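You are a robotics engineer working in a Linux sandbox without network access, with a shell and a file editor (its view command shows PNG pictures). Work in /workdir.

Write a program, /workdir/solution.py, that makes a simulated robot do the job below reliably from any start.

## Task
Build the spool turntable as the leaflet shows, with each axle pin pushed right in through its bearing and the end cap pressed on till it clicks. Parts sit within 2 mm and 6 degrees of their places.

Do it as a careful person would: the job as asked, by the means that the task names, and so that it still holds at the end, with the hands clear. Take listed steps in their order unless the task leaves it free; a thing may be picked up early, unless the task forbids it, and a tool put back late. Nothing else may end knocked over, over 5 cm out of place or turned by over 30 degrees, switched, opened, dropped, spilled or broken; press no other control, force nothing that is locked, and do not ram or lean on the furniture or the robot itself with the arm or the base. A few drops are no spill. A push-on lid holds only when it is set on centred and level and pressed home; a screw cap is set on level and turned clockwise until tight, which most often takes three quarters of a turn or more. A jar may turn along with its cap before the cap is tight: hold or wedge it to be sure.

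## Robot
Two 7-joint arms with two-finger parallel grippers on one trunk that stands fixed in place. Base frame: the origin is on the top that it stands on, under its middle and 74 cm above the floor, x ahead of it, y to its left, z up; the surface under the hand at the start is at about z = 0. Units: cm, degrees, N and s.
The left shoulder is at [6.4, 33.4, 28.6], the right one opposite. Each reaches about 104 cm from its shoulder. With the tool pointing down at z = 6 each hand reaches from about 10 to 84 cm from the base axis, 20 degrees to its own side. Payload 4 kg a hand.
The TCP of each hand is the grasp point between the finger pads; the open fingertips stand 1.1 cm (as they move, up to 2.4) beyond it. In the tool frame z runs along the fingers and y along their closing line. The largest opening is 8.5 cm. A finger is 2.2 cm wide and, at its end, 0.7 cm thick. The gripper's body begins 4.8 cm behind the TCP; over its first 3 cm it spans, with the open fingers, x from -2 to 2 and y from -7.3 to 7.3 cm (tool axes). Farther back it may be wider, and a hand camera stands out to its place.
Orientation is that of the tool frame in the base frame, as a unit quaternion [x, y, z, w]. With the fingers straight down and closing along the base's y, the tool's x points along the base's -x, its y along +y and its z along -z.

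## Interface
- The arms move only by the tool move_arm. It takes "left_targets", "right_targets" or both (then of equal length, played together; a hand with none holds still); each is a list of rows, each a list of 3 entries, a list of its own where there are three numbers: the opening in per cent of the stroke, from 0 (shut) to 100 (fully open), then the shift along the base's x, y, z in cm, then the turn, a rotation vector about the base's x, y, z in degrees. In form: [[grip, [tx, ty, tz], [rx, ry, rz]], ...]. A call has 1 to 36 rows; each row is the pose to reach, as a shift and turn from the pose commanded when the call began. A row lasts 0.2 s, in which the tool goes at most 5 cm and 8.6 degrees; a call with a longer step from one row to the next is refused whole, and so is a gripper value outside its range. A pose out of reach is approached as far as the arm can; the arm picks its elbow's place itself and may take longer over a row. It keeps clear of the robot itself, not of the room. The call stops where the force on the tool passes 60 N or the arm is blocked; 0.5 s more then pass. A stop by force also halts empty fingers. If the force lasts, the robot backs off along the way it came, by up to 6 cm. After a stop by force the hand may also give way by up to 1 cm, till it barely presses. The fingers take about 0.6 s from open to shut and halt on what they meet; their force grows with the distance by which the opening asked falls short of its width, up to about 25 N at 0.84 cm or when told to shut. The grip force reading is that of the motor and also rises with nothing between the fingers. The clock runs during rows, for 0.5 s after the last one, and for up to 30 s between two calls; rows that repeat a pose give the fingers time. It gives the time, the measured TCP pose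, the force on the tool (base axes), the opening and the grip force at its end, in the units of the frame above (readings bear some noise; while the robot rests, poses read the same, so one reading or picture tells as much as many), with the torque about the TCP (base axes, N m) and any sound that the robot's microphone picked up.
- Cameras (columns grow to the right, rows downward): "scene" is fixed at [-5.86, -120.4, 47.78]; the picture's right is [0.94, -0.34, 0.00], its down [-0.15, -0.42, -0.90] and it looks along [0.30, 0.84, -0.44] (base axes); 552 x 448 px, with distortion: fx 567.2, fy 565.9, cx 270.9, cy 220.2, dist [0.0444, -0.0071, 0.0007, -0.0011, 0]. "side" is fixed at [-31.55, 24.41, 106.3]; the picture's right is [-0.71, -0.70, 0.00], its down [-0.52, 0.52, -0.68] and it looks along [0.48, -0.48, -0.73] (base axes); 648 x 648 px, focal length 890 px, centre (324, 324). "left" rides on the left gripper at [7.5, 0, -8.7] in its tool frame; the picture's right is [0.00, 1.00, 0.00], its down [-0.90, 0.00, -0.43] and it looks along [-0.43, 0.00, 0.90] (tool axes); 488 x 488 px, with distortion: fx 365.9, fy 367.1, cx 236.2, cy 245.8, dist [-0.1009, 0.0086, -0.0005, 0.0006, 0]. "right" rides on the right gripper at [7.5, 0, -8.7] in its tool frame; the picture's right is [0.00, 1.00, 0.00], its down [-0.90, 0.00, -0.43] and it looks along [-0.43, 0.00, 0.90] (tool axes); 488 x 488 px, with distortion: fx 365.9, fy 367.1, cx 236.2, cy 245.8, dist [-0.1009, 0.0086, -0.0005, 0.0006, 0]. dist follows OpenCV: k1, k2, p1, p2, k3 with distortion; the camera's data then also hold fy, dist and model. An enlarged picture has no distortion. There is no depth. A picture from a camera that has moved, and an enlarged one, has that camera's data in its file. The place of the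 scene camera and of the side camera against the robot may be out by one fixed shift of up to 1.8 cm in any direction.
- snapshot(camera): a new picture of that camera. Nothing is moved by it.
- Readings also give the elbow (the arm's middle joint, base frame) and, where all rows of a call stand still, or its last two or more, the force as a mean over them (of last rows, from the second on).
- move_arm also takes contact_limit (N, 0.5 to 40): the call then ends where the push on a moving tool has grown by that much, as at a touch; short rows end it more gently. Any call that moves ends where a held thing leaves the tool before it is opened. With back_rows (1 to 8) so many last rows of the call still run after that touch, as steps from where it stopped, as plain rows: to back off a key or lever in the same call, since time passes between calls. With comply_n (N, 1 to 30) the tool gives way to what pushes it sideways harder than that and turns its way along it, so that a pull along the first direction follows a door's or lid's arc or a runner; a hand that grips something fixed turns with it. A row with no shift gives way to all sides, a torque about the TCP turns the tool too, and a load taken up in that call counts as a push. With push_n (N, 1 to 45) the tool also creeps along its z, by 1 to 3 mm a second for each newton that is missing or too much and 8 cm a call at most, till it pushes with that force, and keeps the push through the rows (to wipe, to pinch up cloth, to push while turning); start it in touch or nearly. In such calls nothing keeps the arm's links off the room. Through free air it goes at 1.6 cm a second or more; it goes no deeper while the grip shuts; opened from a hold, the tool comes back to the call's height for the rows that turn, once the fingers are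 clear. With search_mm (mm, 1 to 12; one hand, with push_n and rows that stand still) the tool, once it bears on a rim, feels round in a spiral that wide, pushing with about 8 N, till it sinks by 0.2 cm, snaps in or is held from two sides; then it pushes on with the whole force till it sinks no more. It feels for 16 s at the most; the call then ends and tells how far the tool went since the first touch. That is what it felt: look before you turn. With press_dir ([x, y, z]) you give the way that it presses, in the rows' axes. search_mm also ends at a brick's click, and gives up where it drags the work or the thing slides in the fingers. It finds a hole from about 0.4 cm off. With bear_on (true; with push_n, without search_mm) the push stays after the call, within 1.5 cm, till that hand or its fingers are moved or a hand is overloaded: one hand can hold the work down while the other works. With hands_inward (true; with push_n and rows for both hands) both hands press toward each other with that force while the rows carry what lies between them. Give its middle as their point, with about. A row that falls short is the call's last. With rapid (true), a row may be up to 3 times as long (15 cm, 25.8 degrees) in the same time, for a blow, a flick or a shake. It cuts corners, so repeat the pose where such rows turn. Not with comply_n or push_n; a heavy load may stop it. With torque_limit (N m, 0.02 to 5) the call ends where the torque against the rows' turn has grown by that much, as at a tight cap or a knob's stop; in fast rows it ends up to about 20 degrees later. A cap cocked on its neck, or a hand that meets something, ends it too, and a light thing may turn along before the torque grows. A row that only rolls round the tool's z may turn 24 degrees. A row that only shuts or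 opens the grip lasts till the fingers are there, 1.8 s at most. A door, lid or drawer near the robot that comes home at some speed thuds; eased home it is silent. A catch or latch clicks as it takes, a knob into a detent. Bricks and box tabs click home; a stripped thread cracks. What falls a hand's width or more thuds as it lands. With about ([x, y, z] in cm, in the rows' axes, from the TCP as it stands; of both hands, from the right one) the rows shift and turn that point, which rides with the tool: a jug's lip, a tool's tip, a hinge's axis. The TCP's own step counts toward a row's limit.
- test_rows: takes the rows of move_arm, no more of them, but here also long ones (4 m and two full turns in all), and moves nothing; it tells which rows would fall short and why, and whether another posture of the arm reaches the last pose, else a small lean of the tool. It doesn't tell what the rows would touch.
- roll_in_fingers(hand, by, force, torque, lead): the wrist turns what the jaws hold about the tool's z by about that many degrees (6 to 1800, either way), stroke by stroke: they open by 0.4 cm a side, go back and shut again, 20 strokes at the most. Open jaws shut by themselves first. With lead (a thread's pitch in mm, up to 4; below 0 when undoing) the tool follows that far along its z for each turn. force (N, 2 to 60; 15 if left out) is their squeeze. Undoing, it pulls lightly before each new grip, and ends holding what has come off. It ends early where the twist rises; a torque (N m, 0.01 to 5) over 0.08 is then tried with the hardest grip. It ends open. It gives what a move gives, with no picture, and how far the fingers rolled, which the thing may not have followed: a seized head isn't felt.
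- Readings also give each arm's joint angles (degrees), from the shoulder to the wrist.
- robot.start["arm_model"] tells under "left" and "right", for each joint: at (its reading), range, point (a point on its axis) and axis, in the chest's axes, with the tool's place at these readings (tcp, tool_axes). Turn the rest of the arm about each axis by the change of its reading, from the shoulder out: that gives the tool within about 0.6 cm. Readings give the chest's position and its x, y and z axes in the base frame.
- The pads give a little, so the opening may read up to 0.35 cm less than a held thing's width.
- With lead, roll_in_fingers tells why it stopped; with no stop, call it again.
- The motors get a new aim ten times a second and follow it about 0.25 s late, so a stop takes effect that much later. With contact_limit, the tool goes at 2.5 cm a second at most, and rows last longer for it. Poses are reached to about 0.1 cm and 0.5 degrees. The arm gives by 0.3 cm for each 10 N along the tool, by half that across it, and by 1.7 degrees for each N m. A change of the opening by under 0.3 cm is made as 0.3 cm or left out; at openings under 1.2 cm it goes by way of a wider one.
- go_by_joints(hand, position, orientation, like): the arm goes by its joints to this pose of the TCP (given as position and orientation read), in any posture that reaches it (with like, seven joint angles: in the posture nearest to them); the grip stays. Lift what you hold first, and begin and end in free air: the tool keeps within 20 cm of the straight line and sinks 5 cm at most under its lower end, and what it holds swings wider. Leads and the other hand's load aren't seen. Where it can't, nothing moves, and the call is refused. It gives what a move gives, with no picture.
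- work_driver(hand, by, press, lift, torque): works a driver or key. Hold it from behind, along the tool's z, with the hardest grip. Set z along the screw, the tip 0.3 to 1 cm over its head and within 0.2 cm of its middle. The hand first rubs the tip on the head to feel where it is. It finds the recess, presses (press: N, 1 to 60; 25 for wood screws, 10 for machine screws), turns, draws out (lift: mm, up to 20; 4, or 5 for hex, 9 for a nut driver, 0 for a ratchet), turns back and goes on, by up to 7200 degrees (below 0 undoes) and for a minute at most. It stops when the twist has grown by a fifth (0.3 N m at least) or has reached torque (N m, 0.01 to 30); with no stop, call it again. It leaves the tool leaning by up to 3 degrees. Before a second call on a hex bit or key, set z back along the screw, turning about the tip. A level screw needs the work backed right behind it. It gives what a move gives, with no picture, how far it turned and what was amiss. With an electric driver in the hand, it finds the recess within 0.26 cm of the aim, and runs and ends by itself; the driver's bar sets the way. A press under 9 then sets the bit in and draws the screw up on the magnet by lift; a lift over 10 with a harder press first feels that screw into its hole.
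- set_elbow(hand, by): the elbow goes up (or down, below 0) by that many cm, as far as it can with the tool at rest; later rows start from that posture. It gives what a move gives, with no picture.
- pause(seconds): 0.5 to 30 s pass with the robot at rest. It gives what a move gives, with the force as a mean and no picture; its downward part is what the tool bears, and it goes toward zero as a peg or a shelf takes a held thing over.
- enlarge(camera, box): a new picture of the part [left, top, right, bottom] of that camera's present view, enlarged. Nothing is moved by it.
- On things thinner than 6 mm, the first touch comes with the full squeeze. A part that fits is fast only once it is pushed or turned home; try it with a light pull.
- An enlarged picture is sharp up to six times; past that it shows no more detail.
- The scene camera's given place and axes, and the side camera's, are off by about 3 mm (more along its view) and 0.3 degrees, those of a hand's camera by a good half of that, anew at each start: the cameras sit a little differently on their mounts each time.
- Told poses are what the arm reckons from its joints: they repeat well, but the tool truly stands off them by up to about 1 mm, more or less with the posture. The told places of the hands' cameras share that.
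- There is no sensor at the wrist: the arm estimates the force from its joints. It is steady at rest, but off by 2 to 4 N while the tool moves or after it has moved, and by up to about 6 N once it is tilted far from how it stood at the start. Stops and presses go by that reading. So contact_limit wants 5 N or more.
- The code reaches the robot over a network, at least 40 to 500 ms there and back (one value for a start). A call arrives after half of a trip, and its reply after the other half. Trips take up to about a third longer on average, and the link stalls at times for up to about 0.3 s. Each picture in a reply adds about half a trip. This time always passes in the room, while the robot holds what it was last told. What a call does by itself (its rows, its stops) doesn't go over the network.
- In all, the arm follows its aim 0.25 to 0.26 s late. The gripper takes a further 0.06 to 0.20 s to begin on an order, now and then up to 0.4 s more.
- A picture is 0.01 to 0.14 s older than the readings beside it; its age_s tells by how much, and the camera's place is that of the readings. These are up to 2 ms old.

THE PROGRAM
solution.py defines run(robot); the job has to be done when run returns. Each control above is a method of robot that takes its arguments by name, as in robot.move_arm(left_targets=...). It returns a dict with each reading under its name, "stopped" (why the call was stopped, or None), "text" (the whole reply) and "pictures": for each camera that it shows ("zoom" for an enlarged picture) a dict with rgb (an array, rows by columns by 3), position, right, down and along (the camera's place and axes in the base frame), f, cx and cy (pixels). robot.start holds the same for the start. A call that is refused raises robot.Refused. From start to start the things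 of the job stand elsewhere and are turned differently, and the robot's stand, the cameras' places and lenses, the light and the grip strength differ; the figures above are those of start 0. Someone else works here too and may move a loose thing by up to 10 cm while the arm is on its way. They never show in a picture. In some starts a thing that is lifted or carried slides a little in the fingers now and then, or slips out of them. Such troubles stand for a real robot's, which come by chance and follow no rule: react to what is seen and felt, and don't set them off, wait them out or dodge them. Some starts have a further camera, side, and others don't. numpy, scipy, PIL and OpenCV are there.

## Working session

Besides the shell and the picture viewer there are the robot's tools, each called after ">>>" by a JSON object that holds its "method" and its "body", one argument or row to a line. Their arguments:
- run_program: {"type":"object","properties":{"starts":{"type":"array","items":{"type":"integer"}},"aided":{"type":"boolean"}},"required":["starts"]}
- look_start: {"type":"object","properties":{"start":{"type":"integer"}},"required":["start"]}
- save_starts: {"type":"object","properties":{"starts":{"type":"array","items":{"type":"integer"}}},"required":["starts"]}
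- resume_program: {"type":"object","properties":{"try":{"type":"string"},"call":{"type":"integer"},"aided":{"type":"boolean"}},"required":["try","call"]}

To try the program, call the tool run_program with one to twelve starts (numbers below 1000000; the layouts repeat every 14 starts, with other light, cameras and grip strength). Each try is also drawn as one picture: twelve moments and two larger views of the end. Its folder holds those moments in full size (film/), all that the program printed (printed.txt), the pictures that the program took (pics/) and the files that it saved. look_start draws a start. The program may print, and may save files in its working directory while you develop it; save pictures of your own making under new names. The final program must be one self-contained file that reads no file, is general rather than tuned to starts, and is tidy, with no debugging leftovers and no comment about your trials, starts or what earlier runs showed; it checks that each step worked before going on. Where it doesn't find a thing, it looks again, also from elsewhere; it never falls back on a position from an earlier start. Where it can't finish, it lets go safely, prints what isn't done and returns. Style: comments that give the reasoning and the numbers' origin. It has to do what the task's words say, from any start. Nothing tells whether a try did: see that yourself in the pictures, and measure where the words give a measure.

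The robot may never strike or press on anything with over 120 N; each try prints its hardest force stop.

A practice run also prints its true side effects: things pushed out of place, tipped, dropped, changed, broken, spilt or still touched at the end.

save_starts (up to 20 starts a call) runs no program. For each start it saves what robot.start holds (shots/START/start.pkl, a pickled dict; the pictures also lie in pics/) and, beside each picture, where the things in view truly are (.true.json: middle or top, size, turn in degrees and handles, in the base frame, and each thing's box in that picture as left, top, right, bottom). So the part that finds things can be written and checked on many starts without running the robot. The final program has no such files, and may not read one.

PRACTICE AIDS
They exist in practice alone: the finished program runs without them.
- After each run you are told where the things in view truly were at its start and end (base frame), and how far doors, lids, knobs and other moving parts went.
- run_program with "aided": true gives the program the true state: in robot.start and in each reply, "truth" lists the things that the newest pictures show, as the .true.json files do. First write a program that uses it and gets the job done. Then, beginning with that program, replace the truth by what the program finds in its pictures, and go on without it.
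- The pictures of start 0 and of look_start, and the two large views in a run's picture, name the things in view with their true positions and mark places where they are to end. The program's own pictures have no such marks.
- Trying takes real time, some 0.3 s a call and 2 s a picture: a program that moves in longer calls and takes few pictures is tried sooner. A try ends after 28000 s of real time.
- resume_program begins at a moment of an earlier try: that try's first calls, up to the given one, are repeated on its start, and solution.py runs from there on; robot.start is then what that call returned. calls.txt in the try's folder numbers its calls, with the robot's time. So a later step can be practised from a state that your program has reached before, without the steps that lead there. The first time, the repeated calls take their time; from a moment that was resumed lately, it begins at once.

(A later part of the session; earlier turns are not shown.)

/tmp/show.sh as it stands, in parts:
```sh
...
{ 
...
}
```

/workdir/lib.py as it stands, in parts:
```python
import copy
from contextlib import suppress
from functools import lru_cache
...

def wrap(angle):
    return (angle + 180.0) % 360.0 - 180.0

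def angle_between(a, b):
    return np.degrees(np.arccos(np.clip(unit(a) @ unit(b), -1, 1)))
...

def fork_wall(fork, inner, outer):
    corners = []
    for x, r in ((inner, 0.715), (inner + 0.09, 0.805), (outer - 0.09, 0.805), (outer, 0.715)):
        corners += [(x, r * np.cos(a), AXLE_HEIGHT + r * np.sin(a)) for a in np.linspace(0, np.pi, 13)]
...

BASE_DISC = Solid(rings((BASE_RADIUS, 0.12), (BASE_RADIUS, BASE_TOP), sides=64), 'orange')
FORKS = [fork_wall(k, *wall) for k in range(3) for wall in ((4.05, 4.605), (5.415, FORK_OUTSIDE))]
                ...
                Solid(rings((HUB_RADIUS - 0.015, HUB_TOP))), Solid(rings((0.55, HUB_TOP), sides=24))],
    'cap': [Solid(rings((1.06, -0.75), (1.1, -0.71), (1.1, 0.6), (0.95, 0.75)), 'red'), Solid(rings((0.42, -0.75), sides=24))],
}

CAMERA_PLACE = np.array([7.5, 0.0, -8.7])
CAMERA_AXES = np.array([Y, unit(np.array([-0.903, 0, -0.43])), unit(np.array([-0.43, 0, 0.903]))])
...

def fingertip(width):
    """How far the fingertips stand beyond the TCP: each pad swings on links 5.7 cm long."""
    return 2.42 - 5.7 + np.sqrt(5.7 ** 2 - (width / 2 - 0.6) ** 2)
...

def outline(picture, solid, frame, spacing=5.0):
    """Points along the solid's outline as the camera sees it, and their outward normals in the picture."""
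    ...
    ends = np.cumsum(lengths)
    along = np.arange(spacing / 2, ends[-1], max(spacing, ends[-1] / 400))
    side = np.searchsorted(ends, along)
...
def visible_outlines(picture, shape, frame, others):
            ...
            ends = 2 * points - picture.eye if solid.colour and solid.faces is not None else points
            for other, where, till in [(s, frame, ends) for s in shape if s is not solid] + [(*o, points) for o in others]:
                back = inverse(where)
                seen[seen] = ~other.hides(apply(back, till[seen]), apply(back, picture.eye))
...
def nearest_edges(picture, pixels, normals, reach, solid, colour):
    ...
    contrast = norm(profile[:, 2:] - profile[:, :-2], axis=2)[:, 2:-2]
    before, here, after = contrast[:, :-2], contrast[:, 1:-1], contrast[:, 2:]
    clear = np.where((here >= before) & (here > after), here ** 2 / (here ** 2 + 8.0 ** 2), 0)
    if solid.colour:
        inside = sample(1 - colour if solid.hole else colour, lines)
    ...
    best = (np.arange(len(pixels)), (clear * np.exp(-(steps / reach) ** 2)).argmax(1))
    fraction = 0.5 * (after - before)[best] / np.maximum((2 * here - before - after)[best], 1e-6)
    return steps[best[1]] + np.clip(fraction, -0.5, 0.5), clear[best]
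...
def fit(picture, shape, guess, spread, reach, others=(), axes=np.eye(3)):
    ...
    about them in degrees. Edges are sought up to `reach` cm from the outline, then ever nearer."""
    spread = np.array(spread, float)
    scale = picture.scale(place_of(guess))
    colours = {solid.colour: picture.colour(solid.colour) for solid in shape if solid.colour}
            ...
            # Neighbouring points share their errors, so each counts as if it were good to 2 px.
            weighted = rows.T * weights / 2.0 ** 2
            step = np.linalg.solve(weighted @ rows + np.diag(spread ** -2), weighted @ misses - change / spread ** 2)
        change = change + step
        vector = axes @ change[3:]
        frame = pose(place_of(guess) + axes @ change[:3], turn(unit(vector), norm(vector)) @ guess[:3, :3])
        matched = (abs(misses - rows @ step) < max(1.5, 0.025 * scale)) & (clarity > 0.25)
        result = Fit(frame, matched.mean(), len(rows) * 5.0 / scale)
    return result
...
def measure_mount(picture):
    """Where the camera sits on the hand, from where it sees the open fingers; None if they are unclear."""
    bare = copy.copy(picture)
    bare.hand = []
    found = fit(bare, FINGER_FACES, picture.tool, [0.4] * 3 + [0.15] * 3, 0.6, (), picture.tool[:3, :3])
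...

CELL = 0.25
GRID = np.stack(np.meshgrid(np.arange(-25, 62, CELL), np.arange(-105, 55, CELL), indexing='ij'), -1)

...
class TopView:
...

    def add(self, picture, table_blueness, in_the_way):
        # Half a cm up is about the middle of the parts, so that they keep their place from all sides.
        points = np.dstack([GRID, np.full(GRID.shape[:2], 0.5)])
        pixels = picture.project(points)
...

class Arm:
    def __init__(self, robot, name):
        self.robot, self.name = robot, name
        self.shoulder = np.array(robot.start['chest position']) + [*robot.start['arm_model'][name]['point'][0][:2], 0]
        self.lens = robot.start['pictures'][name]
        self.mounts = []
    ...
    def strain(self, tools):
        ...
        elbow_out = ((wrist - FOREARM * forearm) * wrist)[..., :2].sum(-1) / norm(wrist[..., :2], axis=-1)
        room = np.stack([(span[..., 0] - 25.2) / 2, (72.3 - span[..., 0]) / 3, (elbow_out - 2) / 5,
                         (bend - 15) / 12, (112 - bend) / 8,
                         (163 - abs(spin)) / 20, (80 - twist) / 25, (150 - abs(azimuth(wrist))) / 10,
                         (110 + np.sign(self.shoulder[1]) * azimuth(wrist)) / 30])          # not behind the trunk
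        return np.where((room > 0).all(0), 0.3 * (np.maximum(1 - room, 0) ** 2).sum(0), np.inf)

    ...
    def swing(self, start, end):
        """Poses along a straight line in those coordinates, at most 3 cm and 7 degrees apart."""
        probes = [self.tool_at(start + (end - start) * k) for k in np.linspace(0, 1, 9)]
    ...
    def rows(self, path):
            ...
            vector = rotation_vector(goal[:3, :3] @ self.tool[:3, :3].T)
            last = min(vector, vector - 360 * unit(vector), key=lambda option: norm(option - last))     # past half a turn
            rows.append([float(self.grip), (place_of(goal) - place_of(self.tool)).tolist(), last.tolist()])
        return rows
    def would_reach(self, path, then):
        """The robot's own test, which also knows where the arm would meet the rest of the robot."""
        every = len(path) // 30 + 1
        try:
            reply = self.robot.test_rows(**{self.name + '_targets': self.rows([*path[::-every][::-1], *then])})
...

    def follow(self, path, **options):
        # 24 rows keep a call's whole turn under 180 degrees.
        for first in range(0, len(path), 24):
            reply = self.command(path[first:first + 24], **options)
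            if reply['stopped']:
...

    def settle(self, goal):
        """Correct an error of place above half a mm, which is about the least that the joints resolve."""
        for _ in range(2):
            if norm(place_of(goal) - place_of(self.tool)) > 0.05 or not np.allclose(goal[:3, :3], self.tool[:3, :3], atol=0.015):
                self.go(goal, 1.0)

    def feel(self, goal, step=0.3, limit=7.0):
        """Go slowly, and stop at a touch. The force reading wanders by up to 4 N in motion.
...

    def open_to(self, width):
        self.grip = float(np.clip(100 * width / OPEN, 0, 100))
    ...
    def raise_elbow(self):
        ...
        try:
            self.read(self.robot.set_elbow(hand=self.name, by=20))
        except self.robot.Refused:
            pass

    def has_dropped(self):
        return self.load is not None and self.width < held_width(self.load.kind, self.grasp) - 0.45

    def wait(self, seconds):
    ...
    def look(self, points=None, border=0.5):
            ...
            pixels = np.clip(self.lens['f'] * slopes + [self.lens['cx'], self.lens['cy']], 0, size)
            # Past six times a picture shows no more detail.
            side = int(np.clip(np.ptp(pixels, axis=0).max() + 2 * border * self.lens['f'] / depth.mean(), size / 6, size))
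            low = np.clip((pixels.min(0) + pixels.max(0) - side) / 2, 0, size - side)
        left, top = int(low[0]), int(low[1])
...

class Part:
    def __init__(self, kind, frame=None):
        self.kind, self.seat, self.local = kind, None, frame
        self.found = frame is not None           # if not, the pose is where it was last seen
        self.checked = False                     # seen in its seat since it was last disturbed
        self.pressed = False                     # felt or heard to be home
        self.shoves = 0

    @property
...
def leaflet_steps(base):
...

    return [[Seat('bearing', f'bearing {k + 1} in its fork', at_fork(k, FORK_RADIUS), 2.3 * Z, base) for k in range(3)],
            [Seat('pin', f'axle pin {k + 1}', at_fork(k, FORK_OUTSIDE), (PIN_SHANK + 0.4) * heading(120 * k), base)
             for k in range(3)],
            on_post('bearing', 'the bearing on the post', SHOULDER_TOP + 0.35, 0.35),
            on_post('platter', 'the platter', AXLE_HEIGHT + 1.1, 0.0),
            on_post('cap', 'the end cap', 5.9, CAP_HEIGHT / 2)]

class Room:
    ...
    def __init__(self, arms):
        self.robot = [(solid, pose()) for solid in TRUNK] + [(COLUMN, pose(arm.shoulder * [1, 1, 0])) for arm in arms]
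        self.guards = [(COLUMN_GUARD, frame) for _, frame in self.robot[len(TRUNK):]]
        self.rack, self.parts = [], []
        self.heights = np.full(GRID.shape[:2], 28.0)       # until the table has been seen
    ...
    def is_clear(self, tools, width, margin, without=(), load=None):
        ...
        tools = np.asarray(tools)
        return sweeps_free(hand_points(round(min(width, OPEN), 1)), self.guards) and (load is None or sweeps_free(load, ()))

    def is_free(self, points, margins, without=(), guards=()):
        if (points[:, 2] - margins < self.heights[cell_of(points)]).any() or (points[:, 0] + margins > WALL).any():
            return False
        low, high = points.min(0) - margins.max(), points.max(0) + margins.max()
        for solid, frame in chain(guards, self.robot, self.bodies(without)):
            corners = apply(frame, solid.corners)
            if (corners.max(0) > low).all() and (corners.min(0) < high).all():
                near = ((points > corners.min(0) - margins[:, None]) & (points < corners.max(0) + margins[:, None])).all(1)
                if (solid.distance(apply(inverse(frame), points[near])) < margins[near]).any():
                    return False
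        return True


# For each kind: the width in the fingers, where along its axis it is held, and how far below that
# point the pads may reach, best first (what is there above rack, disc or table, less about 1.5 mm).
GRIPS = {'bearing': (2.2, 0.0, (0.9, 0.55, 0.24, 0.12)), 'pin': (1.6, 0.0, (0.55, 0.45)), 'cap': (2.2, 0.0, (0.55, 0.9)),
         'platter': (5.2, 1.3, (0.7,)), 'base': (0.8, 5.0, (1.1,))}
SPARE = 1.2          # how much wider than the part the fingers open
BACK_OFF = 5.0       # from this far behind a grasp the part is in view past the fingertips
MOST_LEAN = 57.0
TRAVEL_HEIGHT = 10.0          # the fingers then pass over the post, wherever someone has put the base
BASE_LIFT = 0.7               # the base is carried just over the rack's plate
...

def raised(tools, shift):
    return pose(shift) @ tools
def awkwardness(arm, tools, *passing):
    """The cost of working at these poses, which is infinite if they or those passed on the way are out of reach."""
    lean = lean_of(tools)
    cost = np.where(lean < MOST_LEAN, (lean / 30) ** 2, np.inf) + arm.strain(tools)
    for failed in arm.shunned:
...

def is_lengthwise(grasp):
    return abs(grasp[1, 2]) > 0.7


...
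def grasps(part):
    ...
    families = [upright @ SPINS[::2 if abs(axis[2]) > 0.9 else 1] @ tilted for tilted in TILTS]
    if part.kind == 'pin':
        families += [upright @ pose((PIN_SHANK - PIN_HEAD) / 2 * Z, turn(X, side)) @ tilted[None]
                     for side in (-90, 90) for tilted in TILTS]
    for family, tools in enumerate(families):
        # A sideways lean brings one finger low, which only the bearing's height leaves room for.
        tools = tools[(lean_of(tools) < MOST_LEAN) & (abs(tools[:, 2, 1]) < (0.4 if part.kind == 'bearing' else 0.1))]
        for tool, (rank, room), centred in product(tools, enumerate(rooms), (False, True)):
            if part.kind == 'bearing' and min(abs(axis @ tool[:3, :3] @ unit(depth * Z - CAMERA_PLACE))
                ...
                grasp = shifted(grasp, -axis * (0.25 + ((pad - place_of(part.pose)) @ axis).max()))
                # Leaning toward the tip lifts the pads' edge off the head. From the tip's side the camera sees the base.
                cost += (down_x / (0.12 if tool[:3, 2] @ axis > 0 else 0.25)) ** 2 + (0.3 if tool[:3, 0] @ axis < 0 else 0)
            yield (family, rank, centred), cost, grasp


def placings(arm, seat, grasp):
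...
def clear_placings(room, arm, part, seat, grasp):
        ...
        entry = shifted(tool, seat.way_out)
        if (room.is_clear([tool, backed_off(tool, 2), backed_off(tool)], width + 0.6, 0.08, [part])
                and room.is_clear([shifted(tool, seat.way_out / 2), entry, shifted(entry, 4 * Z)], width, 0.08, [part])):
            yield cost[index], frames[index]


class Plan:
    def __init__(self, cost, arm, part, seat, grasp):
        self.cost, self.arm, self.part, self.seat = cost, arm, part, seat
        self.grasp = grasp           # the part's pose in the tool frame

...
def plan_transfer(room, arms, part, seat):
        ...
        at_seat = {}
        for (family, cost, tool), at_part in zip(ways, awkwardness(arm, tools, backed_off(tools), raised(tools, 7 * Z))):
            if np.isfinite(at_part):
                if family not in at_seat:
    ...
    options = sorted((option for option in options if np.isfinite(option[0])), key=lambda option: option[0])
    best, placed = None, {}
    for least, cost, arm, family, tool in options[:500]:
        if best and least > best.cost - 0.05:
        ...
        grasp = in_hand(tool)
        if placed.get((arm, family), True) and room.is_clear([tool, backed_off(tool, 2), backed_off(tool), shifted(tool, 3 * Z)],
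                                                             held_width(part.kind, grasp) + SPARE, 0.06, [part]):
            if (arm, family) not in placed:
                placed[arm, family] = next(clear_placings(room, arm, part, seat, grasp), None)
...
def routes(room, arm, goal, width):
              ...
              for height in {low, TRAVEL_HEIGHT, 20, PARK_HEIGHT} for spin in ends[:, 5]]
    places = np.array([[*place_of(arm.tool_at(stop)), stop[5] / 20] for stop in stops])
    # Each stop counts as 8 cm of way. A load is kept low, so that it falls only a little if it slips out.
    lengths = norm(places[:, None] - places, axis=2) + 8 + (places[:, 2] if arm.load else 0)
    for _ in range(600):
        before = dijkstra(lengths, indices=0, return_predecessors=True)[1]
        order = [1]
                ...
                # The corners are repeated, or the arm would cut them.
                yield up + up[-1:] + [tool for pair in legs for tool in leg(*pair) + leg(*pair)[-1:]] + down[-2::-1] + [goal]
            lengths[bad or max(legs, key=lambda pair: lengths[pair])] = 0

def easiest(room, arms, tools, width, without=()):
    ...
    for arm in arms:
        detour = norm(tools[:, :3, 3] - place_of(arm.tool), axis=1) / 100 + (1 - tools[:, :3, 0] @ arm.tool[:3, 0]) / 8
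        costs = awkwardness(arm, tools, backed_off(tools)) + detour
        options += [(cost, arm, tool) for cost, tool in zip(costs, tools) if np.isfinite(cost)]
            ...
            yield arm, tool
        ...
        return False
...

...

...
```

```bash
cd /workdir; source /tmp/show.sh; echo == 31; ./lg 029_start31 551 680 | grep -v " mv " | grep -v "triangulate.*s=\.[0-4]" | cut -c1-128 | head -34; echo == 37;  show 37 2 4 0; echo == 40; show 40 1 4 0; ./py rv.py "029_start36:119,120,121 029_start16:26" 4 300
```

```text
== 31
551 679 !! place the right arm stopped: stopped in row 14 (right hand): the held thing left the tool; the commanded pose is now 
551 679 RECOVER 
553 681 SEARCH cap
558 687 wide#156 r
559 687 see#157 triangulate r cap s=.89 L=10 d=[.3 .01 .02] a=3.1 z=.77 err [-.11 0 -.03] T [24.9, -47.1, .8] y-85 t180
565 692 see#160 triangulate r cap s=.91 L=10 d=[.03 .03 .01] a=2.6 z=.78 err [-.08 .03 -.02] T [24.9, -47.1, .8] y-85 t180
565 692 PICK cap right -> a spare place cost 7.6 at [24.82 -47.07 .75] [45. 45. 0.]
569 706 see#161 locate r cap s=.83 L=9 d=[.06 -.03 .09] a=1.6 z=.84 err [-.02 0 .04] T [24.9, -47.1, .8] y-85 t180
573 710 see#162 locate r cap s=.92 L=9 d=[.06 .05 -0.] a=.4 z=.84 err [.04 .05 .04] T [24.9, -47.1, .8] y-85 t180
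578 715 see#163 measure_load r cap s=.66 L=7 d=[.02 .02 -.09] a=3.6 z=2.71 err [.02 .05 .01] T [24.9, -47.1, 2.7] y-85 t180
578 715 PLACE a spare place
583 725 see#164 measure_load r cap s=.97 L=7 d=[.02 0 .02] a=3.3 z=9.06 err [.04 -.01 -.04] T [33.0, 1.0, 9.1] y-3 t93
587 730 see#165 measure_load r cap s=.00 L=4 d=[0 .02 -.01] a=.3 z=2.97
588 730 see#166 measure_load r cap s=.00 L=0 d=[0. 0. 0.] a=.0 z=2.97
588 730 !! place the cap in the fingers is unclear
588 730 RECOVER 
592 735 SEARCH cap
597 741 wide#167 r
598 741 see#168 triangulate r cap s=1.00 L=8 d=[.01 -.15 -.07] a=1.9 z=.68 err [.05 -.09 -.12] T [32.6, 5.7, .8] y46 t0
604 746 see#171 triangulate r cap s=1.00 L=8 d=[-.03 -.03 .08] a=1.5 z=.77 err [.02 -.12 -.03] T [32.6, 5.7, .8] y46 t0
604 746 PICK cap right -> the end cap cost .1 at [32.62 5.58 .75] [105. 7. -0.]
608 751 see#172 locate r cap s=1.00 L=8 d=[-.01 .03 -.02] a=1.0 z=.73 err [.01 -.09 -.07] T [32.6, 5.7, .8] y46 t0
612 755 see#173 locate r cap s=.00 L=8 d=[.06 -.1 -0.] a=.0 z=.72
612 755 !! pick the cap is not where it was
612 755 RECOVER 
615 759 SEARCH cap
620 764 wide#174 r
621 764 see#175 triangulate r cap s=.99 L=8 d=[.06 -.17 0.] a=1.7 z=.75 err [.05 -.09 -.05] T [27.4, 4.8, .8] y58 t0
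627 771 see#178 triangulate r cap s=1.00 L=8 d=[-.02 .04 .01] a=2.1 z=.76 err [.03 -.05 -.04] T [27.4, 4.8, .8] y58 t0
627 771 PICK cap right -> the end cap cost .1 at [27.43 4.75 .75] [-15. 7. -0.]
632 779 see#179 locate r cap s=1.00 L=8 d=[.07 .01 -.02] a=1.9 z=.73 err [.1 -.04 -.07] T [27.4, 4.8, .8] y58 t0
636 783 see#180 locate r cap s=.99 L=8 d=[-.02 .01 .02] a=.7 z=.75 err [.07 -.03 -.05] T [27.4, 4.8, .8] y58 t0
641 787 see#181 measure_load r cap s=.99 L=5 d=[.01 -.01 -0.] a=2.2 z=2.73 err [.08 -.09 -.07] T [27.4, 4.8, 2.8] y58 t0
641 787 PLACE the end cap
== 37
457 660 mv r 3 [6.12 -62.82 4.89] [90 8 0] F [-1.6 .7 -.9] w 5.19 
459 661 see#118 measure_load r platter s=.85 L=52 d=[-.02 0 -.05] a=.1 z=2.01 err [.02 .05 .01] T [6.1, -62.6, 3.1] y17 t0
459 661 PLACE the platter
461 664 mv r 20 [13.21 -61.07 10.11] [105 8 0] F [-.7 .1 1.1] w .0 stopped in row 7 (right hand): the held thing left the tool; the com
461 664 !! place the right arm stopped: stopped in row 7 (right hand): the held thing left the tool; the commanded pose is now the meas

== 40
450 634 mv r 3 [24.62 -54.01 5.07] [61 22 0] F [1.2 -.3 -2.4] w 5.19 
452 635 see#121 measure_load r platter s=.75 L=52 d=[-.02 -.15 -.04] a=.8 z=2.05 err [-.01 -.01 .05] T [24.8, -53.7, 3.1] y19 t0
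452 635 PLACE the platter
454 637 mv r 23 [25.02 -53.21 10.09] [64 21 0] F [.1 .3 -1.6] w .0 stopped in row 4 (right hand): the held thing left the tool; the com
454 637 !! place the right arm stopped: stopped in row 4 (right hand): the held thing left the tool; the commanded pose is now the meas
```

View /workdir/pics/m.png

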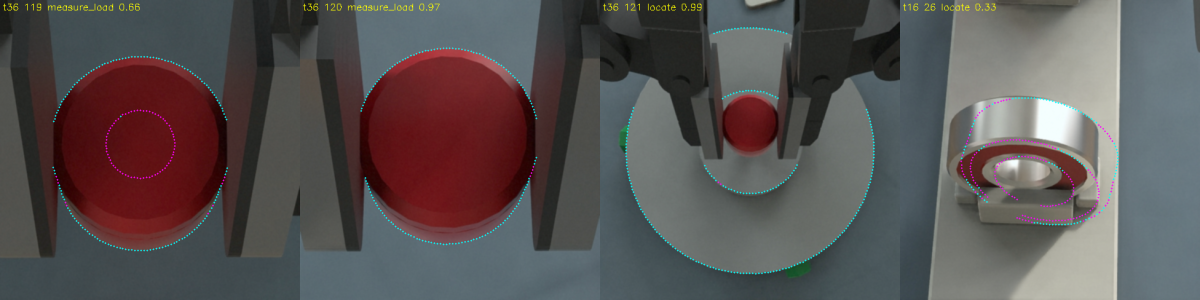

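```bash
cd /workdir; cat > t/t30.py <<'EOF'
# pin widths through a transfer
import glob, re
from collections import Counter
c = Counter()
for f in sorted(glob.glob('runs/02[5-9]*/log.txt')):
    seq = None
    for l in open(f):
        if 'PICK' in l or 'INSPECT' in l or 'PUSH' in l:
            if seq: c[''.join(seq)] += 1
            seq = [] if 'PICK pin' in l else None
        m = re.search(r' mv \w (\d+) (feel)? .* w ([\d.]+) q', l)
        if m and seq is not None:
            w = float(m[3])
            if w > 1.7 and not seq: continue
            if w > 1.7 or len(seq) >= 7: continue
            seq.append('C' if w > 1.55 else 'r' if w > 1.45 else 'F' if w > 1.2 else '0')
print(sorted(c.items(), key=lambda e: -e[1]))
EOF
python3 t/t30.py
cat > t/t31.py <<'EOF'
# upright bearings: single vs multi start from perturbed guesses; cap: flipped vs upright
import sys
sys.path.insert(0, '.')
from rv import *
rng = np.random.RandomState(0); res = {k: [] for k in ('single', 'multi', 'tight')}
caps = []
for d in sorted(glob.glob('runs/02[69]*')):
    rec = pickle.load(open(d + '/rec.pkl', 'rb'))['rec']
    for i, r in enumerate(rec):
        if r['kind'] == 'cap' and r['who'] in ('measure_load', 'identify', 'triangulate') and r['support'] > .5:
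            t = min([t for t in r['truth'] if t['name'] == 'end cap'] or [None], key=lambda t: 0)
            if t is None or 20 < t['tilt'] < 160: continue
            P = P_of(r); G = r['result'] if (r['result'][2, 2] > 0) == (t['tilt'] < 90) else r['result'] @ FLIP
            a, b = [fit(P, SHAPES['cap'], g, r['spread'], r['reach'], others_of(r), r['axes']) for g in (G, G @ FLIP)]
            caps.append((round(a.score - b.score, 1), round(a.support - b.support, 2), d[5:], i, r['who'][:4], t['tilt']))
        if r['who'] == 'locate' and r['kind'] == 'bearing' and abs(r['result'][2, 2]) < .3 and r['reach'] > .5 and r['support'] > .6 and rng.rand() < .5:
            P = P_of(r); o = others_of(r)
            e = heading(rng.rand() * 360) * rng.uniform(.25, .6)
            g = pose(place_of(r['result']) + e, turn(Z, rng.randn() * 2) @ r['result'][:3, :3])
            sp = [.8, .8, .06, 3, 3, 6.4]
            fs = [fit(P, SHAPES['bearing'], shifted(g, s), sp, .8, o) for s in (0 * X, .4 * X, -.4 * X, .4 * Y, -.4 * Y)]
            ts = [fit(P, SHAPES['bearing'], shifted(g, s), [.4, .4, .06, 3, 3, 4], .4, o) for s in (0 * X, .4 * X, -.4 * X, .4 * Y, -.4 * Y)]
            for k, f in (('single', fs[0]), ('multi', max(fs, key=lambda f: f.score)), ('tight', max(ts, key=lambda f: f.score))):
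                res[k].append(norm(place_of(f.pose) - place_of(r['result'])) < .1 and f.support > .45)
print({k: f'{sum(v)}/{len(v)}' for k, v in res.items()})
print(len(caps), 'by score', sorted(caps)[:6]); print('by support', sorted(caps, key=lambda c: c[1])[:6]); print('flipped', [c[:2] for c in caps if c[5] > 90])
EOF
export OMP_NUM_THREADS=1 OPENBLAS_NUM_THREADS=1; ./py t/t31.py | sed 's/np.float64//g'
```

```text
[('CCCCCCC', 65), ('FFCCCCC', 5), ('FCCCCCC', 4), ('CCCrrrr', 3), ('CCCFFFF', 3), ('CCCCCFF', 2), ('FCCCrrr', 1), ('CC0000', 1), ('F', 1), ('CCCCrrr', 1)]
{'single': '15/21', 'multi': '21/21', 'tight': '21/21'}
94 by score [((0.2), (0.2), '029_start30', 112, 'meas', 2), ((0.4), (-0.11), '029_start31', 157, 'tria', 180), ((0.4), (0.22), '029_start30', 113, 'meas', 3), ((0.5), (0.2), '029_start21', 105, 'meas', 1), ((0.5), (0.21), '029_start30', 110, 'meas', 0), ((0.5), (0.25), '026_start18', 121, 'meas', 1)]
by support [((0.4), (-0.11), '029_start31', 157, 'tria', 180), ((0.6), (-0.09), '029_start31', 160, 'tria', 180), ((1.0), (0.11), '029_start31', 163, 'meas', 180), ((0.5), (0.2), '029_start21', 105, 'meas', 1), ((0.2), (0.2), '029_start30', 112, 'meas', 2), ((0.5), (0.21), '029_start30', 110, 'meas', 0)]
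flipped [((0.4), (-0.11)), ((0.6), (-0.09)), ((1.0), (0.11))]
```

```bash
cd /workdir; python3 - <<'EOF'
import sys; sys.path.insert(0, '/workdir')
from ed import *
sub(2, """    'cap': [Solid(rings((1.06, -0.75), (1.1, -0.71), (1.1, 0.6), (0.95, 0.75)), 'red'), Solid(rings((0.42, -0.75), sides=24))],
""", """    # The bore is about all that tells the cap's ends apart, so it counts twice.
    'cap': [Solid(rings((1.06, -0.75), (1.1, -0.71), (1.1, 0.6), (0.95, 0.75)), 'red')]
    + [Solid(rings((0.42, -0.75), sides=24))] * 2,
""")
sub(8, """        if part.kind == 'pin':
            # It may roll in the fingers once it is off the table. Let that happen before it is carried.
            arm.go(shifted(arm.tool, 0.6 * Z))
            arm.wait(3.0)
""", "")
sub(7, """        found = self.sight(arm, seen, [seen.pose], [reach, reach, 0.06, lean, lean, 8 * reach], reach)
""", """        # A bearing's rings lie close together, and can catch an outline that starts far off.
        shifts = [0 * Z] + [reach / 2 * heading(angle) for angle in range(0, 360, 90) if part.kind == 'bearing']
        found = self.sight(arm, seen, [shifted(seen.pose, shift) for shift in shifts],
                           [reach, reach, 0.06, lean, lean, 8 * reach], reach)
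""")
s=open('t/t31.py').read().replace("and rng.rand() < .5", "and False")
open('t/t31.py','w').write(s)
EOF
export OMP_NUM_THREADS=1 OPENBLAS_NUM_THREADS=1; ./py t/t31.py | sed 's/np.float64//g'; ./py rv.py "029_start31:157,160,162,163,164,165" 6 220
```

```text
{'single': '0/0', 'multi': '0/0', 'tight': '0/0'}
94 by score [((0.5), (0.32), '029_start30', 112, 'meas', 2), ((0.6), (0.33), '029_start30', 113, 'meas', 3), ((0.6), (0.35), '026_start18', 121, 'meas', 1), ((0.8), (-0.17), '029_start31', 157, 'tria', 180), ((0.9), (0.33), '029_start30', 110, 'meas', 0), ((0.9), (0.38), '026_start18', 114, 'meas', 0)]
by support [((0.8), (-0.17), '029_start31', 157, 'tria', 180), ((1.2), (-0.15), '029_start31', 160, 'tria', 180), ((1.1), (0.07), '029_start31', 163, 'meas', 180), ((0.5), (0.32), '029_start30', 112, 'meas', 2), ((0.9), (0.33), '029_start30', 110, 'meas', 0), ((0.6), (0.33), '029_start30', 113, 'meas', 3)]
flipped [((0.8), (-0.17)), ((1.2), (-0.15)), ((1.1), (0.07))]
```

View /workdir/pics/m.png

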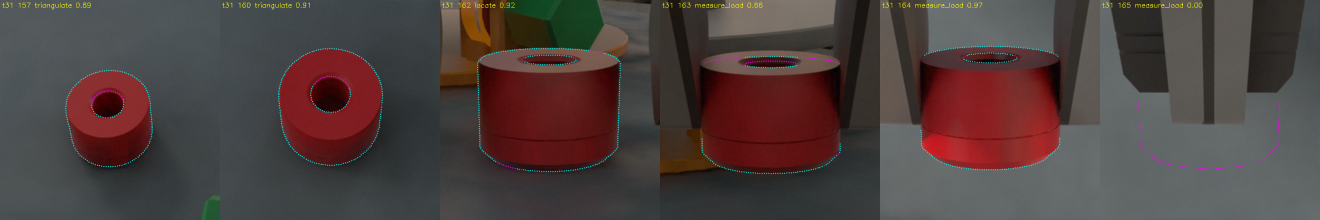

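```bash
cd /workdir; ./lg 029_start31 574 590 | sed -E 's/ q \[[^]]*\]//' | cut -c1-150; cat > /tmp/d3.py <<'EOF'
import sys
sys.path.insert(0, '/workdir')
from rv import *
rec = loadrec('029_start31')['rec']
for R in (0.42, 0.45, 0.48, 0.51):
    sh = SHAPES['cap'][:1] + [Solid(rings((R, -0.75), sides=24))] * 2
    print(R, [round(float(fit(P_of(r), sh, r['result'], r['spread'], r['reach'], others_of(r), r['axes']).support), 2) for r in [rec[i] for i in (157, 160, 161, 162, 163, 164)]])
print(inverse(rec[163]['tool']) @ rec[163]['result'], fingertip(2.2))
EOF
./build.sh; python3 /tmp/d3.py
```

```text
574 711 mv r 1 [24.31 -47.66 2.75] [43 45 0] F [.5 -1. .9] w 3.43 
575 712 mv r 2 [24.3 -47.66 2.75] [43 45 0] F [.5 -1. 1.] w 2.19 
576 714 mv r 3 [24.27 -47.68 4.72] [43 45 0] F [0. -1. -.1] w 2.19 
578 715 see#163 measure_load r cap s=.66 L=7 d=[.02 .02 -.09] a=3.6 z=2.71 err [.02 .05 .01] T [24.9, -47.1, 2.7] y-85 t180
578 715 PLACE a spare place
580 720 mv r 24 [35.52 -15.52 10.] [75 2 9] F [1.7 -1.1 1.6] w 2.19 
581 724 mv r 15 [33.18 2.91 10.05] [90 -42 8] F [-.1 0. 1.4] w 2.19 
583 725 see#164 measure_load r cap s=.97 L=7 d=[.02 0 .02] a=3.3 z=9.06 err [.04 -.01 -.04] T [33.0, 1.0, 9.1] y-3 t93
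584 726 mv r 2 [33.14 2.95 6.85] [90 -45 8] F [-.3 -1. 2.3] w 2.19 
585 728 mv r 7 feel [33.13 2.99 3.82] [90 -45 8] F [1.8 .4 1.8] w 2.19 
587 730 see#165 measure_load r cap s=.00 L=4 d=[0 .02 -.01] a=.3 z=2.97
588 730 see#166 measure_load r cap s=.00 L=0 d=[0. 0. 0.] a=.0 z=2.97
588 730 !! place the cap in the fingers is unclear
588 730 RECOVER 
0.42 [0.83, 0.85, 0.73, 0.9, 0.63, 0.95]
0.45 [0.76, 0.74, 0.87, 0.93, 0.99, 1.0]
0.48 [0.96, 0.87, 0.98, 0.95, 1.0, 1.0]
0.51 [0.95, 0.85, 0.97, 0.95, 1.0, 0.98]
[[-0.469  0.474  0.745  0.756]
 [-0.712 -0.702 -0.002  0.01 ]
 [ 0.522 -0.532  0.667  2.038]
 [ 0.     0.     0.     1.   ]] 2.398027826631356
```

```bash
cd /workdir; python3 - <<'EOF'
import sys; sys.path.insert(0, '/workdir')
from ed import *
sub(2, "[Solid(rings((0.42, -0.75), sides=24))] * 2", "[Solid(rings((0.48, -0.75), sides=24))] * 2")
EOF
./build.sh; for n in 100 110 115 120; do echo $n $(awk -v n=$n 'length>n' lib.py | wc -l); done; python3 -m pyflakes lib.py 2>&1 | head; python3 -m pycodestyle --version 2>&1 | head -1; python3 t/t25.py 029 2>&1 | tail -5 | cut -c1-400
```

```text
100 218
110 83
115 53
120 26
python3.13: No module named pyflakes
python3.13: No module named pycodestyle
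_start40 77 l w1.6 side+1 in 0.57 lat +0.00 up -0.10 slope +0.0 yaw -0.2 slid 0.05 -0.01 total [-0.17 -0.02] out 0.04
_start40 103 l w1.6 side+1 in 0.53 lat -0.04 up -0.04 slope +0.0 yaw +0.1 slid -0.02 -0.06 total [-0.33 -0.05] out 0.05
_start41 51 l w1.6 side+1 in 0.55 lat -0.03 up -0.05 slope -0.1 yaw -0.1 slid 0.05 -0.02 total [-0.29 -0.01] out 0.05
_start41 75 l w1.6 side+1 in 0.47 lat -0.03 up -0.05 slope +0.0 yaw +0.2 slid 0.01 -0.02 total [-0.43 -0.02] out 0.12
_start41 93 r w1.6 side+1 in 0.46 lat +0.03 up -0.09 slope -0.2 yaw +0.4 slid 0.00 +0.02 total [-0.32 -0.04] out 0.05
```

```bash
cd /workdir; awk 'length>116 {printf "%s:%d ", FILENAME, FNR}' src/[1-9]_*.py | sed 's/src\///g; s/_[a-z]*\.py//g'; echo; cat ed.py; python3 - <<'EOF'
import ast,re
src=open('/workdir/lib.py').read(); t=ast.parse(src)
names=set()
for n in ast.walk(t):
    if isinstance(n,(ast.FunctionDef,ast.ClassDef)): names.add(n.name)
    if isinstance(n,(ast.Import,ast.ImportFrom)): names|={(a.asname or a.name) for a in n.names}
for n in t.body:
    if isinstance(n,ast.Assign):
        names|={x.id for tg in n.targets for x in ast.walk(tg) if isinstance(x,ast.Name)}
print('unused', [n for n in names if len(re.findall(r'\b'+n+r'\b',src))<2])
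print('no docstring', [n.name for n in ast.walk(t) if isinstance(n,(ast.FunctionDef,ast.ClassDef)) and not ast.get_docstring(n) and n.end_lineno-n.lineno>7])
EOF
```

```text
3:96 3:160 5:22 5:100 5:135 5:186 6:75 6:87 6:110 6:119 6:127 6:184 6:207 6:208 6:242 6:268 6:279 6:354 6:373 6:382 6:403 6:440 6:450 7:31 7:33 7:68 7:89 7:139 7:142 7:179 7:182 7:186 7:253 7:258 7:262 7:282 7:294 7:295 7:304 8:100 8:142 8:172 8:243 8:248 8:286 8:364 8:369 8:408 
def sub(f,a,b):
    import glob
    f=glob.glob(f'/workdir/src/{f}*.py')[0]
    s=open(f).read(); assert s.count(a)==1,(f,a,s.count(a)); open(f,'w').write(s.replace(a,b))
def between(f,a,b,new):
    """replace from marker a up to (not including) marker b"""
    import glob
    f=glob.glob(f'/workdir/src/{f}*.py')[0]
    s=open(f).read(); assert s.count(a)==1,(f,a,s.count(a)); i=s.index(a); j=s.index(b,i+1) if b else len(s); open(f,'w').write(s[:i]+new+s[j:])
unused ['wrap']
no docstring ['Arm', 'Part', 'Job', 'add', '__init__', 'is_free', 'pick', 'move_base', 'transfer']
```

```bash
cd /workdir; cp -r src src_before_tidy; cat > /tmp/e42.py <<'EOF'
import sys; sys.path.insert(0, '/workdir')
from ed import *
# ---- 1
sub(1, "import copy\n", '''"""Builds the spool turntable in the leaflet's order: three bearings into the forks of the base, an axle
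pin through each, the fourth bearing onto the post, the platter, and the end cap.

The hand cameras first map the table. A part is then measured by laying its outline onto the edges in
an enlarged picture: before it is taken, in the fingers, and again in its place. Base and part are
measured by the same camera, so that the errors of the arm cancel. Each step is chosen from what is
known at that moment, so a part that was moved or has slipped out is simply sought and taken again.
"""
import copy
''')
between(1, "def wrap(angle):", "def angle_between", "")
# ---- 2
sub(2, "BASE_DISC = Solid(", "# Each fork is two walls with a slot for the bearing between them. The post is thicker below its shoulder.\nBASE_DISC = Solid(")
sub(2, "def fork_wall(fork, inner, outer):\n", 'def fork_wall(fork, inner, outer):\n    """A wall between two distances from the post, with a round top and 0.9 mm chamfers."""\n')
sub(2, "CAMERA_PLACE = np.array", "# The hand, in its tool frame, from the robot's data sheet and from pictures of it.\nCAMERA_PLACE = np.array")
sub(2, "def fingertip(width):\n    \"\"\"How far the fingertips stand beyond the TCP: each pad swings on links 5.7 cm long.\"\"\"",
       "def fingertip(width):\n    \"\"\"How far the fingertips stand beyond the TCP: 1.1 cm open and 2.4 shut, on links 5.7 cm long.\"\"\"")
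# ---- 3
sub(3, '''            for other, where, till in [(s, frame, ends) for s in shape if s is not solid] + [(*o, points) for o in others]:
''', '''            screens = [(other, frame, ends) for other in shape if other is not solid]
            for other, where, till in screens + [(*body, points) for body in others]:
''')
sub(3, '''    before, here, after = contrast[:, :-2], contrast[:, 1:-1], contrast[:, 2:]
''', '''    before, here, after = contrast[:, :-2], contrast[:, 1:-1], contrast[:, 2:]
    # A step of 8 grey levels is about the grain of the camera, and counts half.
''')
sub(3, '''    fraction = 0.5 * (after - before)[best]''', '''    # A parabola through the three contrasts places the edge between pixels.
    fraction = 0.5 * (after - before)[best]''')
sub(3, '''        frame = pose(place_of(guess) + axes @ change[:3], turn(unit(vector), norm(vector)) @ guess[:3, :3])
''', '''        frame = pose(place_of(guess) + axes @ change[:3], turn(unit(vector), norm(vector)) @ guess[:3, :3])
        # The shapes are good to about 0.25 mm.
''')
sub(3, "def outline(picture, solid, frame, spacing=5.0):", "SPACING = 5.0        # pixels from one point of an outline to the next\n\n\ndef outline(picture, solid, frame):")
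sub(3, "np.arange(spacing / 2, ends[-1], max(spacing, ends[-1] / 400))", "np.arange(SPACING / 2, ends[-1], max(SPACING, ends[-1] / 400))")
sub(3, "len(rows) * 5.0 / scale", "len(rows) * SPACING / scale")
sub(3, '''        weighted = rows.T * weights / 2.0 ** 2
            step = np.linalg.solve(weighted @ rows + np.diag(spread ** -2), weighted @ misses - change / spread ** 2)
''', '''        weighted = rows.T * weights / 2.0 ** 2
            step = np.linalg.solve(weighted @ rows + np.diag(trust), weighted @ misses - trust * change)
''')
sub(3, "    spread = np.array(spread, float)\n", "    trust = np.array(spread, float) ** -2\n")
sub(3, '''    """Where the camera sits on the hand, from where it sees the open fingers; None if they are unclear."""
''', '''    """Where the camera sits on the hand, from where it sees the open fingers; None if they are unclear.
    Its told place may be 2 mm off, which is more than a pin has room for in its hole."""
''')
# ---- 4
sub(4, "CELL = 0.25\n", "# The map covers all that the hands can reach in front of the robot and beside its right arm.\nCELL = 0.25\n")
sub(4, "    def add(self, picture, table_blueness, in_the_way):\n", '    def add(self, picture, table_blueness, in_the_way):\n        """Count in a picture, except where it shows the hand or the bodies `in_the_way`."""\n')
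# ---- 5
sub(5, "class Arm:\n", 'class Arm:\n    """The latest readings of an arm, and what it holds."""\n\n')
sub(5, '''        self.shoulder = np.array(robot.start['chest position']) + [*robot.start['arm_model'][name]['point'][0][:2], 0]
''', '''        first_joint = robot.start['arm_model'][name]['point'][0]
        self.shoulder = np.array(robot.start['chest position']) + [*first_joint[:2], 0]
''')
sub(5, '''        room = np.stack([(span[..., 0] - 25.2) / 2, (72.3 - span[..., 0]) / 3, (elbow_out - 2) / 5,
                         (bend - 15) / 12, (112 - bend) / 8,
                         (163 - abs(spin)) / 20, (80 - twist) / 25, (150 - abs(azimuth(wrist))) / 10,
                         (110 + np.sign(self.shoulder[1]) * azimuth(wrist)) / 30])          # not behind the trunk
''', '''        # Each entry is the room left to a limit, over the width of the zone in which it is felt.
        room = np.stack([(span[..., 0] - 25.2) / 2, (72.3 - span[..., 0]) / 3,              # joint 4
                         (elbow_out - 2) / 5,                                               # joint 2
                         (bend - 15) / 12, (112 - bend) / 8,                                # joint 6
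                         (163 - abs(spin)) / 20,                                            # joint 7
                         (80 - twist) / 25,                                                 # joint 5
                         (150 - abs(azimuth(wrist))) / 10,                                  # joint 1
                         (110 + np.sign(self.shoulder[1]) * azimuth(wrist)) / 30])          # not behind the trunk
''')
sub(5, '''"""Poses along a straight line in those coordinates, at most 3 cm and 7 degrees apart."""''',
       '''"""Poses along a straight line in those coordinates, at most 3 cm and 7 degrees apart. That
        stays under the 5 cm and 8.6 degrees of a row."""''')
sub(5, '''            last = min(vector, vector - 360 * unit(vector), key=lambda option: norm(option - last))     # past half a turn
''', '''            # Past half a turn, keep going the same way round.
            last = min(vector, vector - 360 * unit(vector), key=lambda option: norm(option - last))
''')
sub(5, "        every = len(path) // 30 + 1\n", "        every = len(path) // 30 + 1          # a call has 36 rows at most\n")
sub(5, '''        # 24 rows keep a call's whole turn under 180 degrees.
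''', '''        """Move along a path, and check that the hand got there."""
        # 24 rows keep a call's whole turn under 180 degrees.
''')
sub(5, "    def follow(self, path, **options):", "    def follow(self, path):")
sub(5, "self.command(path[first:first + 24], **options)", "self.command(path[first:first + 24])")
sub(5, '''            if norm(place_of(goal) - place_of(self.tool)) > 0.05 or not np.allclose(goal[:3, :3], self.tool[:3, :3], atol=0.015):
                self.go(goal, 1.0)
''', '''            if not self.is_at(goal, 0.05, 1.0):
                self.go(goal, 1.0)
''')
sub(5, '''    def settle(self, goal):''', '''    def is_at(self, goal, distance, angle):
        return (norm(place_of(goal) - place_of(self.tool)) <= distance
                and norm(rotation_vector(goal[:3, :3] @ self.tool[:3, :3].T)) <= angle)

    def settle(self, goal):''')
between(5, "    def feel(self, goal", "    def open_to(", '''    def feel(self, goal, step=0.3):
        """Go slowly, and stop at a touch of 7 N, as the force reading wanders by up to 4 N in motion.
        Returns how far short of the goal the hand is."""
        step = max(step, norm(place_of(goal) - place_of(self.tool)) / 34)
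        reply = self.command(straight(self.tool, goal, step), contact_limit=7.0)
        return norm(place_of(goal) - place_of(self.tool)) if reply['stopped'] else 0.0

''')
sub(5, '''        try:
            self.read(self.robot.set_elbow(hand=self.name, by=20))
        except self.robot.Refused:
            pass
''', '''        with suppress(self.robot.Refused):
            self.read(self.robot.set_elbow(hand=self.name, by=20))
''')
sub(5, "    def has_dropped(self):\n", '    def has_dropped(self):\n        """The opening can read up to 0.35 cm less than the width of what is held."""\n')
sub(5, '''            # Past six times a picture shows no more detail.
            side = int(np.clip(np.ptp(pixels, axis=0).max() + 2 * border * self.lens['f'] / depth.mean(), size / 6, size))
''', '''            extent = np.ptp(pixels, axis=0).max() + 2 * border * self.lens['f'] / depth.mean()
            side = int(np.clip(extent, size / 6, size))          # past six times a picture shows no more detail
''')
# ---- 6
sub(6, "class Part:\n", 'class Part:\n    """What is known about one part of the turntable."""\n\n')
sub(6, "        self.shoves = 0\n", "        self.shoves = 0                          # how often it was pushed out of a cramped spot\n")
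sub(6, '''            on_post('cap', 'the end cap', 5.9, CAP_HEIGHT / 2)]''', '''            on_post('cap', 'the end cap', POST_TOP - 0.1, CAP_HEIGHT / 2)]''')
between(6, "    return [[Seat('bearing', f'bearing {k + 1} in its fork'", "            on_post('bearing', 'the bearing on the post'", '''    # A bearing (radius 1.1, 0.7 thick) lies on the post's shoulder, and the platter on the three in the forks.
    return [[Seat('bearing', f'bearing {k + 1} in its fork', at_fork(k, FORK_RADIUS), 2.3 * Z, base)
             for k in range(3)],
            [Seat('pin', f'axle pin {k + 1}', at_fork(k, FORK_OUTSIDE), (PIN_SHANK + 0.4) * heading(120 * k), base)
             for k in range(3)],
''')
sub(6, '''        self.robot = [(solid, pose()) for solid in TRUNK] + [(COLUMN, pose(arm.shoulder * [1, 1, 0])) for arm in arms]
        self.guards = [(COLUMN_GUARD, frame) for _, frame in self.robot[len(TRUNK):]]
''', '''        feet = [pose(arm.shoulder * [1, 1, 0]) for arm in arms]
        self.robot = [(solid, pose()) for solid in TRUNK] + [(COLUMN, foot) for foot in feet]
        self.guards = [(COLUMN_GUARD, foot) for foot in feet]
''')
sub(6, '''        return sweeps_free(hand_points(round(min(width, OPEN), 1)), self.guards) and (load is None or sweeps_free(load, ()))
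''', '''        hand = hand_points(round(min(width, OPEN), 1))
        return sweeps_free(hand, self.guards) and (load is None or sweeps_free(load, ()))
''')
between(6, "    def is_free(self, points", "# For each kind: the width", '''    def is_free(self, points, margins, without=(), guards=()):
        """Whether each point keeps its margin from the charted obstacles and from all known bodies."""
        if (points[:, 2] - margins < self.heights[cell_of(points)]).any() or (points[:, 0] + margins > WALL).any():
            return False
        low, high = points.min(0) - margins.max(), points.max(0) + margins.max()
        for solid, frame in chain(guards, self.robot, self.bodies(without)):
            corners = apply(frame, solid.corners)
            if (corners.max(0) > low).all() and (corners.min(0) < high).all():
                near = np.maximum(corners.min(0) - points, points - corners.max(0)).max(1) < margins
                if (solid.distance(apply(inverse(frame), points[near])) < margins[near]).any():
                    return False
        return True


''')
between(6, "GRIPS = {", "SPARE = ", '''GRIPS = {'bearing': (2.2, 0.0, (0.9, 0.55, 0.24, 0.12)),
         'pin': (1.6, 0.0, (0.55, 0.45)),
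         'cap': (2.2, 0.0, (0.55, 0.9)),
         'platter': (5.2, 1.3, (0.7,)),          # by its hub
         'base': (0.8, 5.0, (1.1,))}             # by its post
''')
sub(6, "MOST_LEAN = 57.0\n", "MOST_LEAN = 57.0     # a hand that leans more comes too near the table with its wrist\n")
sub(6, '''    """The cost of working at these poses, which is infinite if they or those passed on the way are out of reach."""
''', '''    """The cost of working at these poses, which is infinite if they or those passed on the way are out
    of reach. A lean of 30 degrees is the unit of cost. Poses near one that has failed cost more."""
''')
sub(6, "def is_lengthwise(grasp):\n", 'def is_lengthwise(grasp):\n    """Whether the jaws close along the part\'s axis."""\n')
sub(6, '''        tools = tools[(lean_of(tools) < MOST_LEAN) & (abs(tools[:, 2, 1]) < (0.4 if part.kind == 'bearing' else 0.1))]
''', '''        level = abs(tools[:, 2, 1]) < (0.4 if part.kind == 'bearing' else 0.1)
        tools = tools[level & (lean_of(tools) < MOST_LEAN)]
''')
between(6, "                # Leaning toward the tip lifts", "            yield (family, rank, centred)", '''                # Leaning toward the tip lifts the pads' edge off the head.
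                cost += (down_x / (0.12 if tool[:3, 2] @ axis > 0 else 0.25)) ** 2
                # With the camera on the tip's side it also sees the base.
                cost += 0.3 if tool[:3, 0] @ axis < 0 else 0
''')
sub(6, '''        if (room.is_clear([tool, backed_off(tool, 2), backed_off(tool)], width + 0.6, 0.08, [part])
                and room.is_clear([shifted(tool, seat.way_out / 2), entry, shifted(entry, 4 * Z)], width, 0.08, [part])):
''', '''        way_in = [shifted(entry, 4 * Z), entry, shifted(tool, seat.way_out / 2)]
        if room.is_clear(retreat(tool), width + LET_GO, 0.08, [part]) and room.is_clear(way_in, width, 0.08, [part]):
''')
sub(6, "BACK_OFF = 5.0 ", "LET_GO = 0.6         # the same on letting go, where there is less room\nBACK_OFF = 5.0 ")
sub(6, "def raised(tools, shift):", "def retreat(tool):\n    return [tool, backed_off(tool, 2), backed_off(tool)]\n\n\ndef raised(tools, shift):")
sub(6, "class Plan:\n", 'class Plan:\n    """A hand takes a part with that grasp and brings it to a seat."""\n\n')
sub(6, '''        for (family, cost, tool), at_part in zip(ways, awkwardness(arm, tools, backed_off(tools), raised(tools, 7 * Z))):
''', '''        at_parts = awkwardness(arm, tools, backed_off(tools), raised(tools, 7 * Z))
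        for (family, cost, tool), at_part in zip(ways, at_parts):
''')
sub(6, '''    best, placed = None, {}
''', '''    # These costs ignore obstacles, which are slow to test; so test the best options only.
    best, placed = None, {}
''')
sub(6, '''        if placed.get((arm, family), True) and room.is_clear([tool, backed_off(tool, 2), backed_off(tool), shifted(tool, 3 * Z)],
                                                             held_width(part.kind, grasp) + SPARE, 0.06, [part]):
''', '''        passed, width = retreat(tool) + [shifted(tool, 3 * Z)], held_width(part.kind, grasp) + SPARE
        if placed.get((arm, family), True) and room.is_clear(passed, width, 0.06, [part]):
''')
sub(6, '''    places = np.array([[*place_of(arm.tool_at(stop)), stop[5] / 20] for stop in stops])
''', '''    # 20 degrees of spin count as a cm of way.
    places = np.array([[*place_of(arm.tool_at(stop)), stop[5] / 20] for stop in stops])
''')
sub(6, '''    for _ in range(600):
''', '''    # Test only the legs of the shortest way, and strike out those that are blocked.
    for _ in range(600):
''')
sub(6, '''                yield up + up[-1:] + [tool for pair in legs for tool in leg(*pair) + leg(*pair)[-1:]] + down[-2::-1] + [goal]
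''', '''                across = [tool for pair in legs for tool in leg(*pair) + leg(*pair)[-1:]]
                yield up + up[-1:] + across + down[-2::-1] + [goal]
''')
sub(6, '''        detour = norm(tools[:, :3, 3] - place_of(arm.tool), axis=1) / 100 + (1 - tools[:, :3, 0] @ arm.tool[:3, 0]) / 8
        costs = awkwardness(arm, tools, backed_off(tools)) + detour
''', '''        way, spin = norm(tools[:, :3, 3] - place_of(arm.tool), axis=1), 1 - tools[:, :3, 0] @ arm.tool[:3, 0]
        costs = awkwardness(arm, tools, backed_off(tools)) + way / 100 + spin / 8
''')
sub(6, "room.is_clear([tool, backed_off(tool, 2), backed_off(tool)], width, 0.08, [*without, arm.load])", "room.is_clear(retreat(tool), width, 0.08, [*without, arm.load])")
sub(6, '''    if not (abs(across) < 0.45 * depth and -0.45 * depth < down < 0.1 * depth):
''', '''    # The picture reaches to a slope of 0.66, and the fingers fill its lower part.
    if not (abs(across) < 0.45 * depth and -0.45 * depth < down < 0.1 * depth):
''')
sub(6, '''    tools = [pose(target - rotation @ (CAMERA_PLACE + distance * CAMERA_AXES[2]), rotation) for rotation in rotations]
''', '''    ahead = CAMERA_PLACE + distance * CAMERA_AXES[2]
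    tools = [pose(target - rotation @ ahead, rotation) for rotation in rotations]
''')
between(6, "    on_side = np.array([Y, Z, X]).T\n    if kind == 'base'", "def at_rest(", '''
    upright, on_side, upside_down = np.eye(3), np.array([Y, Z, X]).T, FLIP[:3, :3]
    if kind == 'base':
        return spun(0, upright, range(0, 120, 20))
    if kind == 'platter':
        return spun(0, upright, [0])
    if kind == 'bearing':
        return spun(0.35, upright, [0]) + spun(1.1, on_side, range(0, 180, 30))
    if kind == 'cap':
        return (spun(CAP_HEIGHT / 2, upright, [0]) + spun(1.1, on_side, range(0, 360, 45))
                + spun(CAP_HEIGHT / 2, upside_down, [0]))
    # A pin lies on a flat of its head or stands on it. Its origin is 4.5 mm from the middle of what one sees.
    lying = [frame @ pose(0.45 * Z) for frame in spun(0.7, on_side, range(0, 360, 30))]
    return lying + spun(PIN_HEAD, upright, [0, 30])


''')
sub(6, '''            return pose(place_of(frame) + rise * Z, turn(unit(np.cross(up, Z)), angle_between(up, Z)) @ frame[:3, :3])
''', '''            righting = turn(unit(np.cross(up, Z)), angle_between(up, Z))
            return pose(place_of(frame) + rise * Z, righting @ frame[:3, :3])
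''')
EOF
python3 /tmp/e42.py; ./build.sh; python3 -c "import lib"
```

```text
(no output)
```

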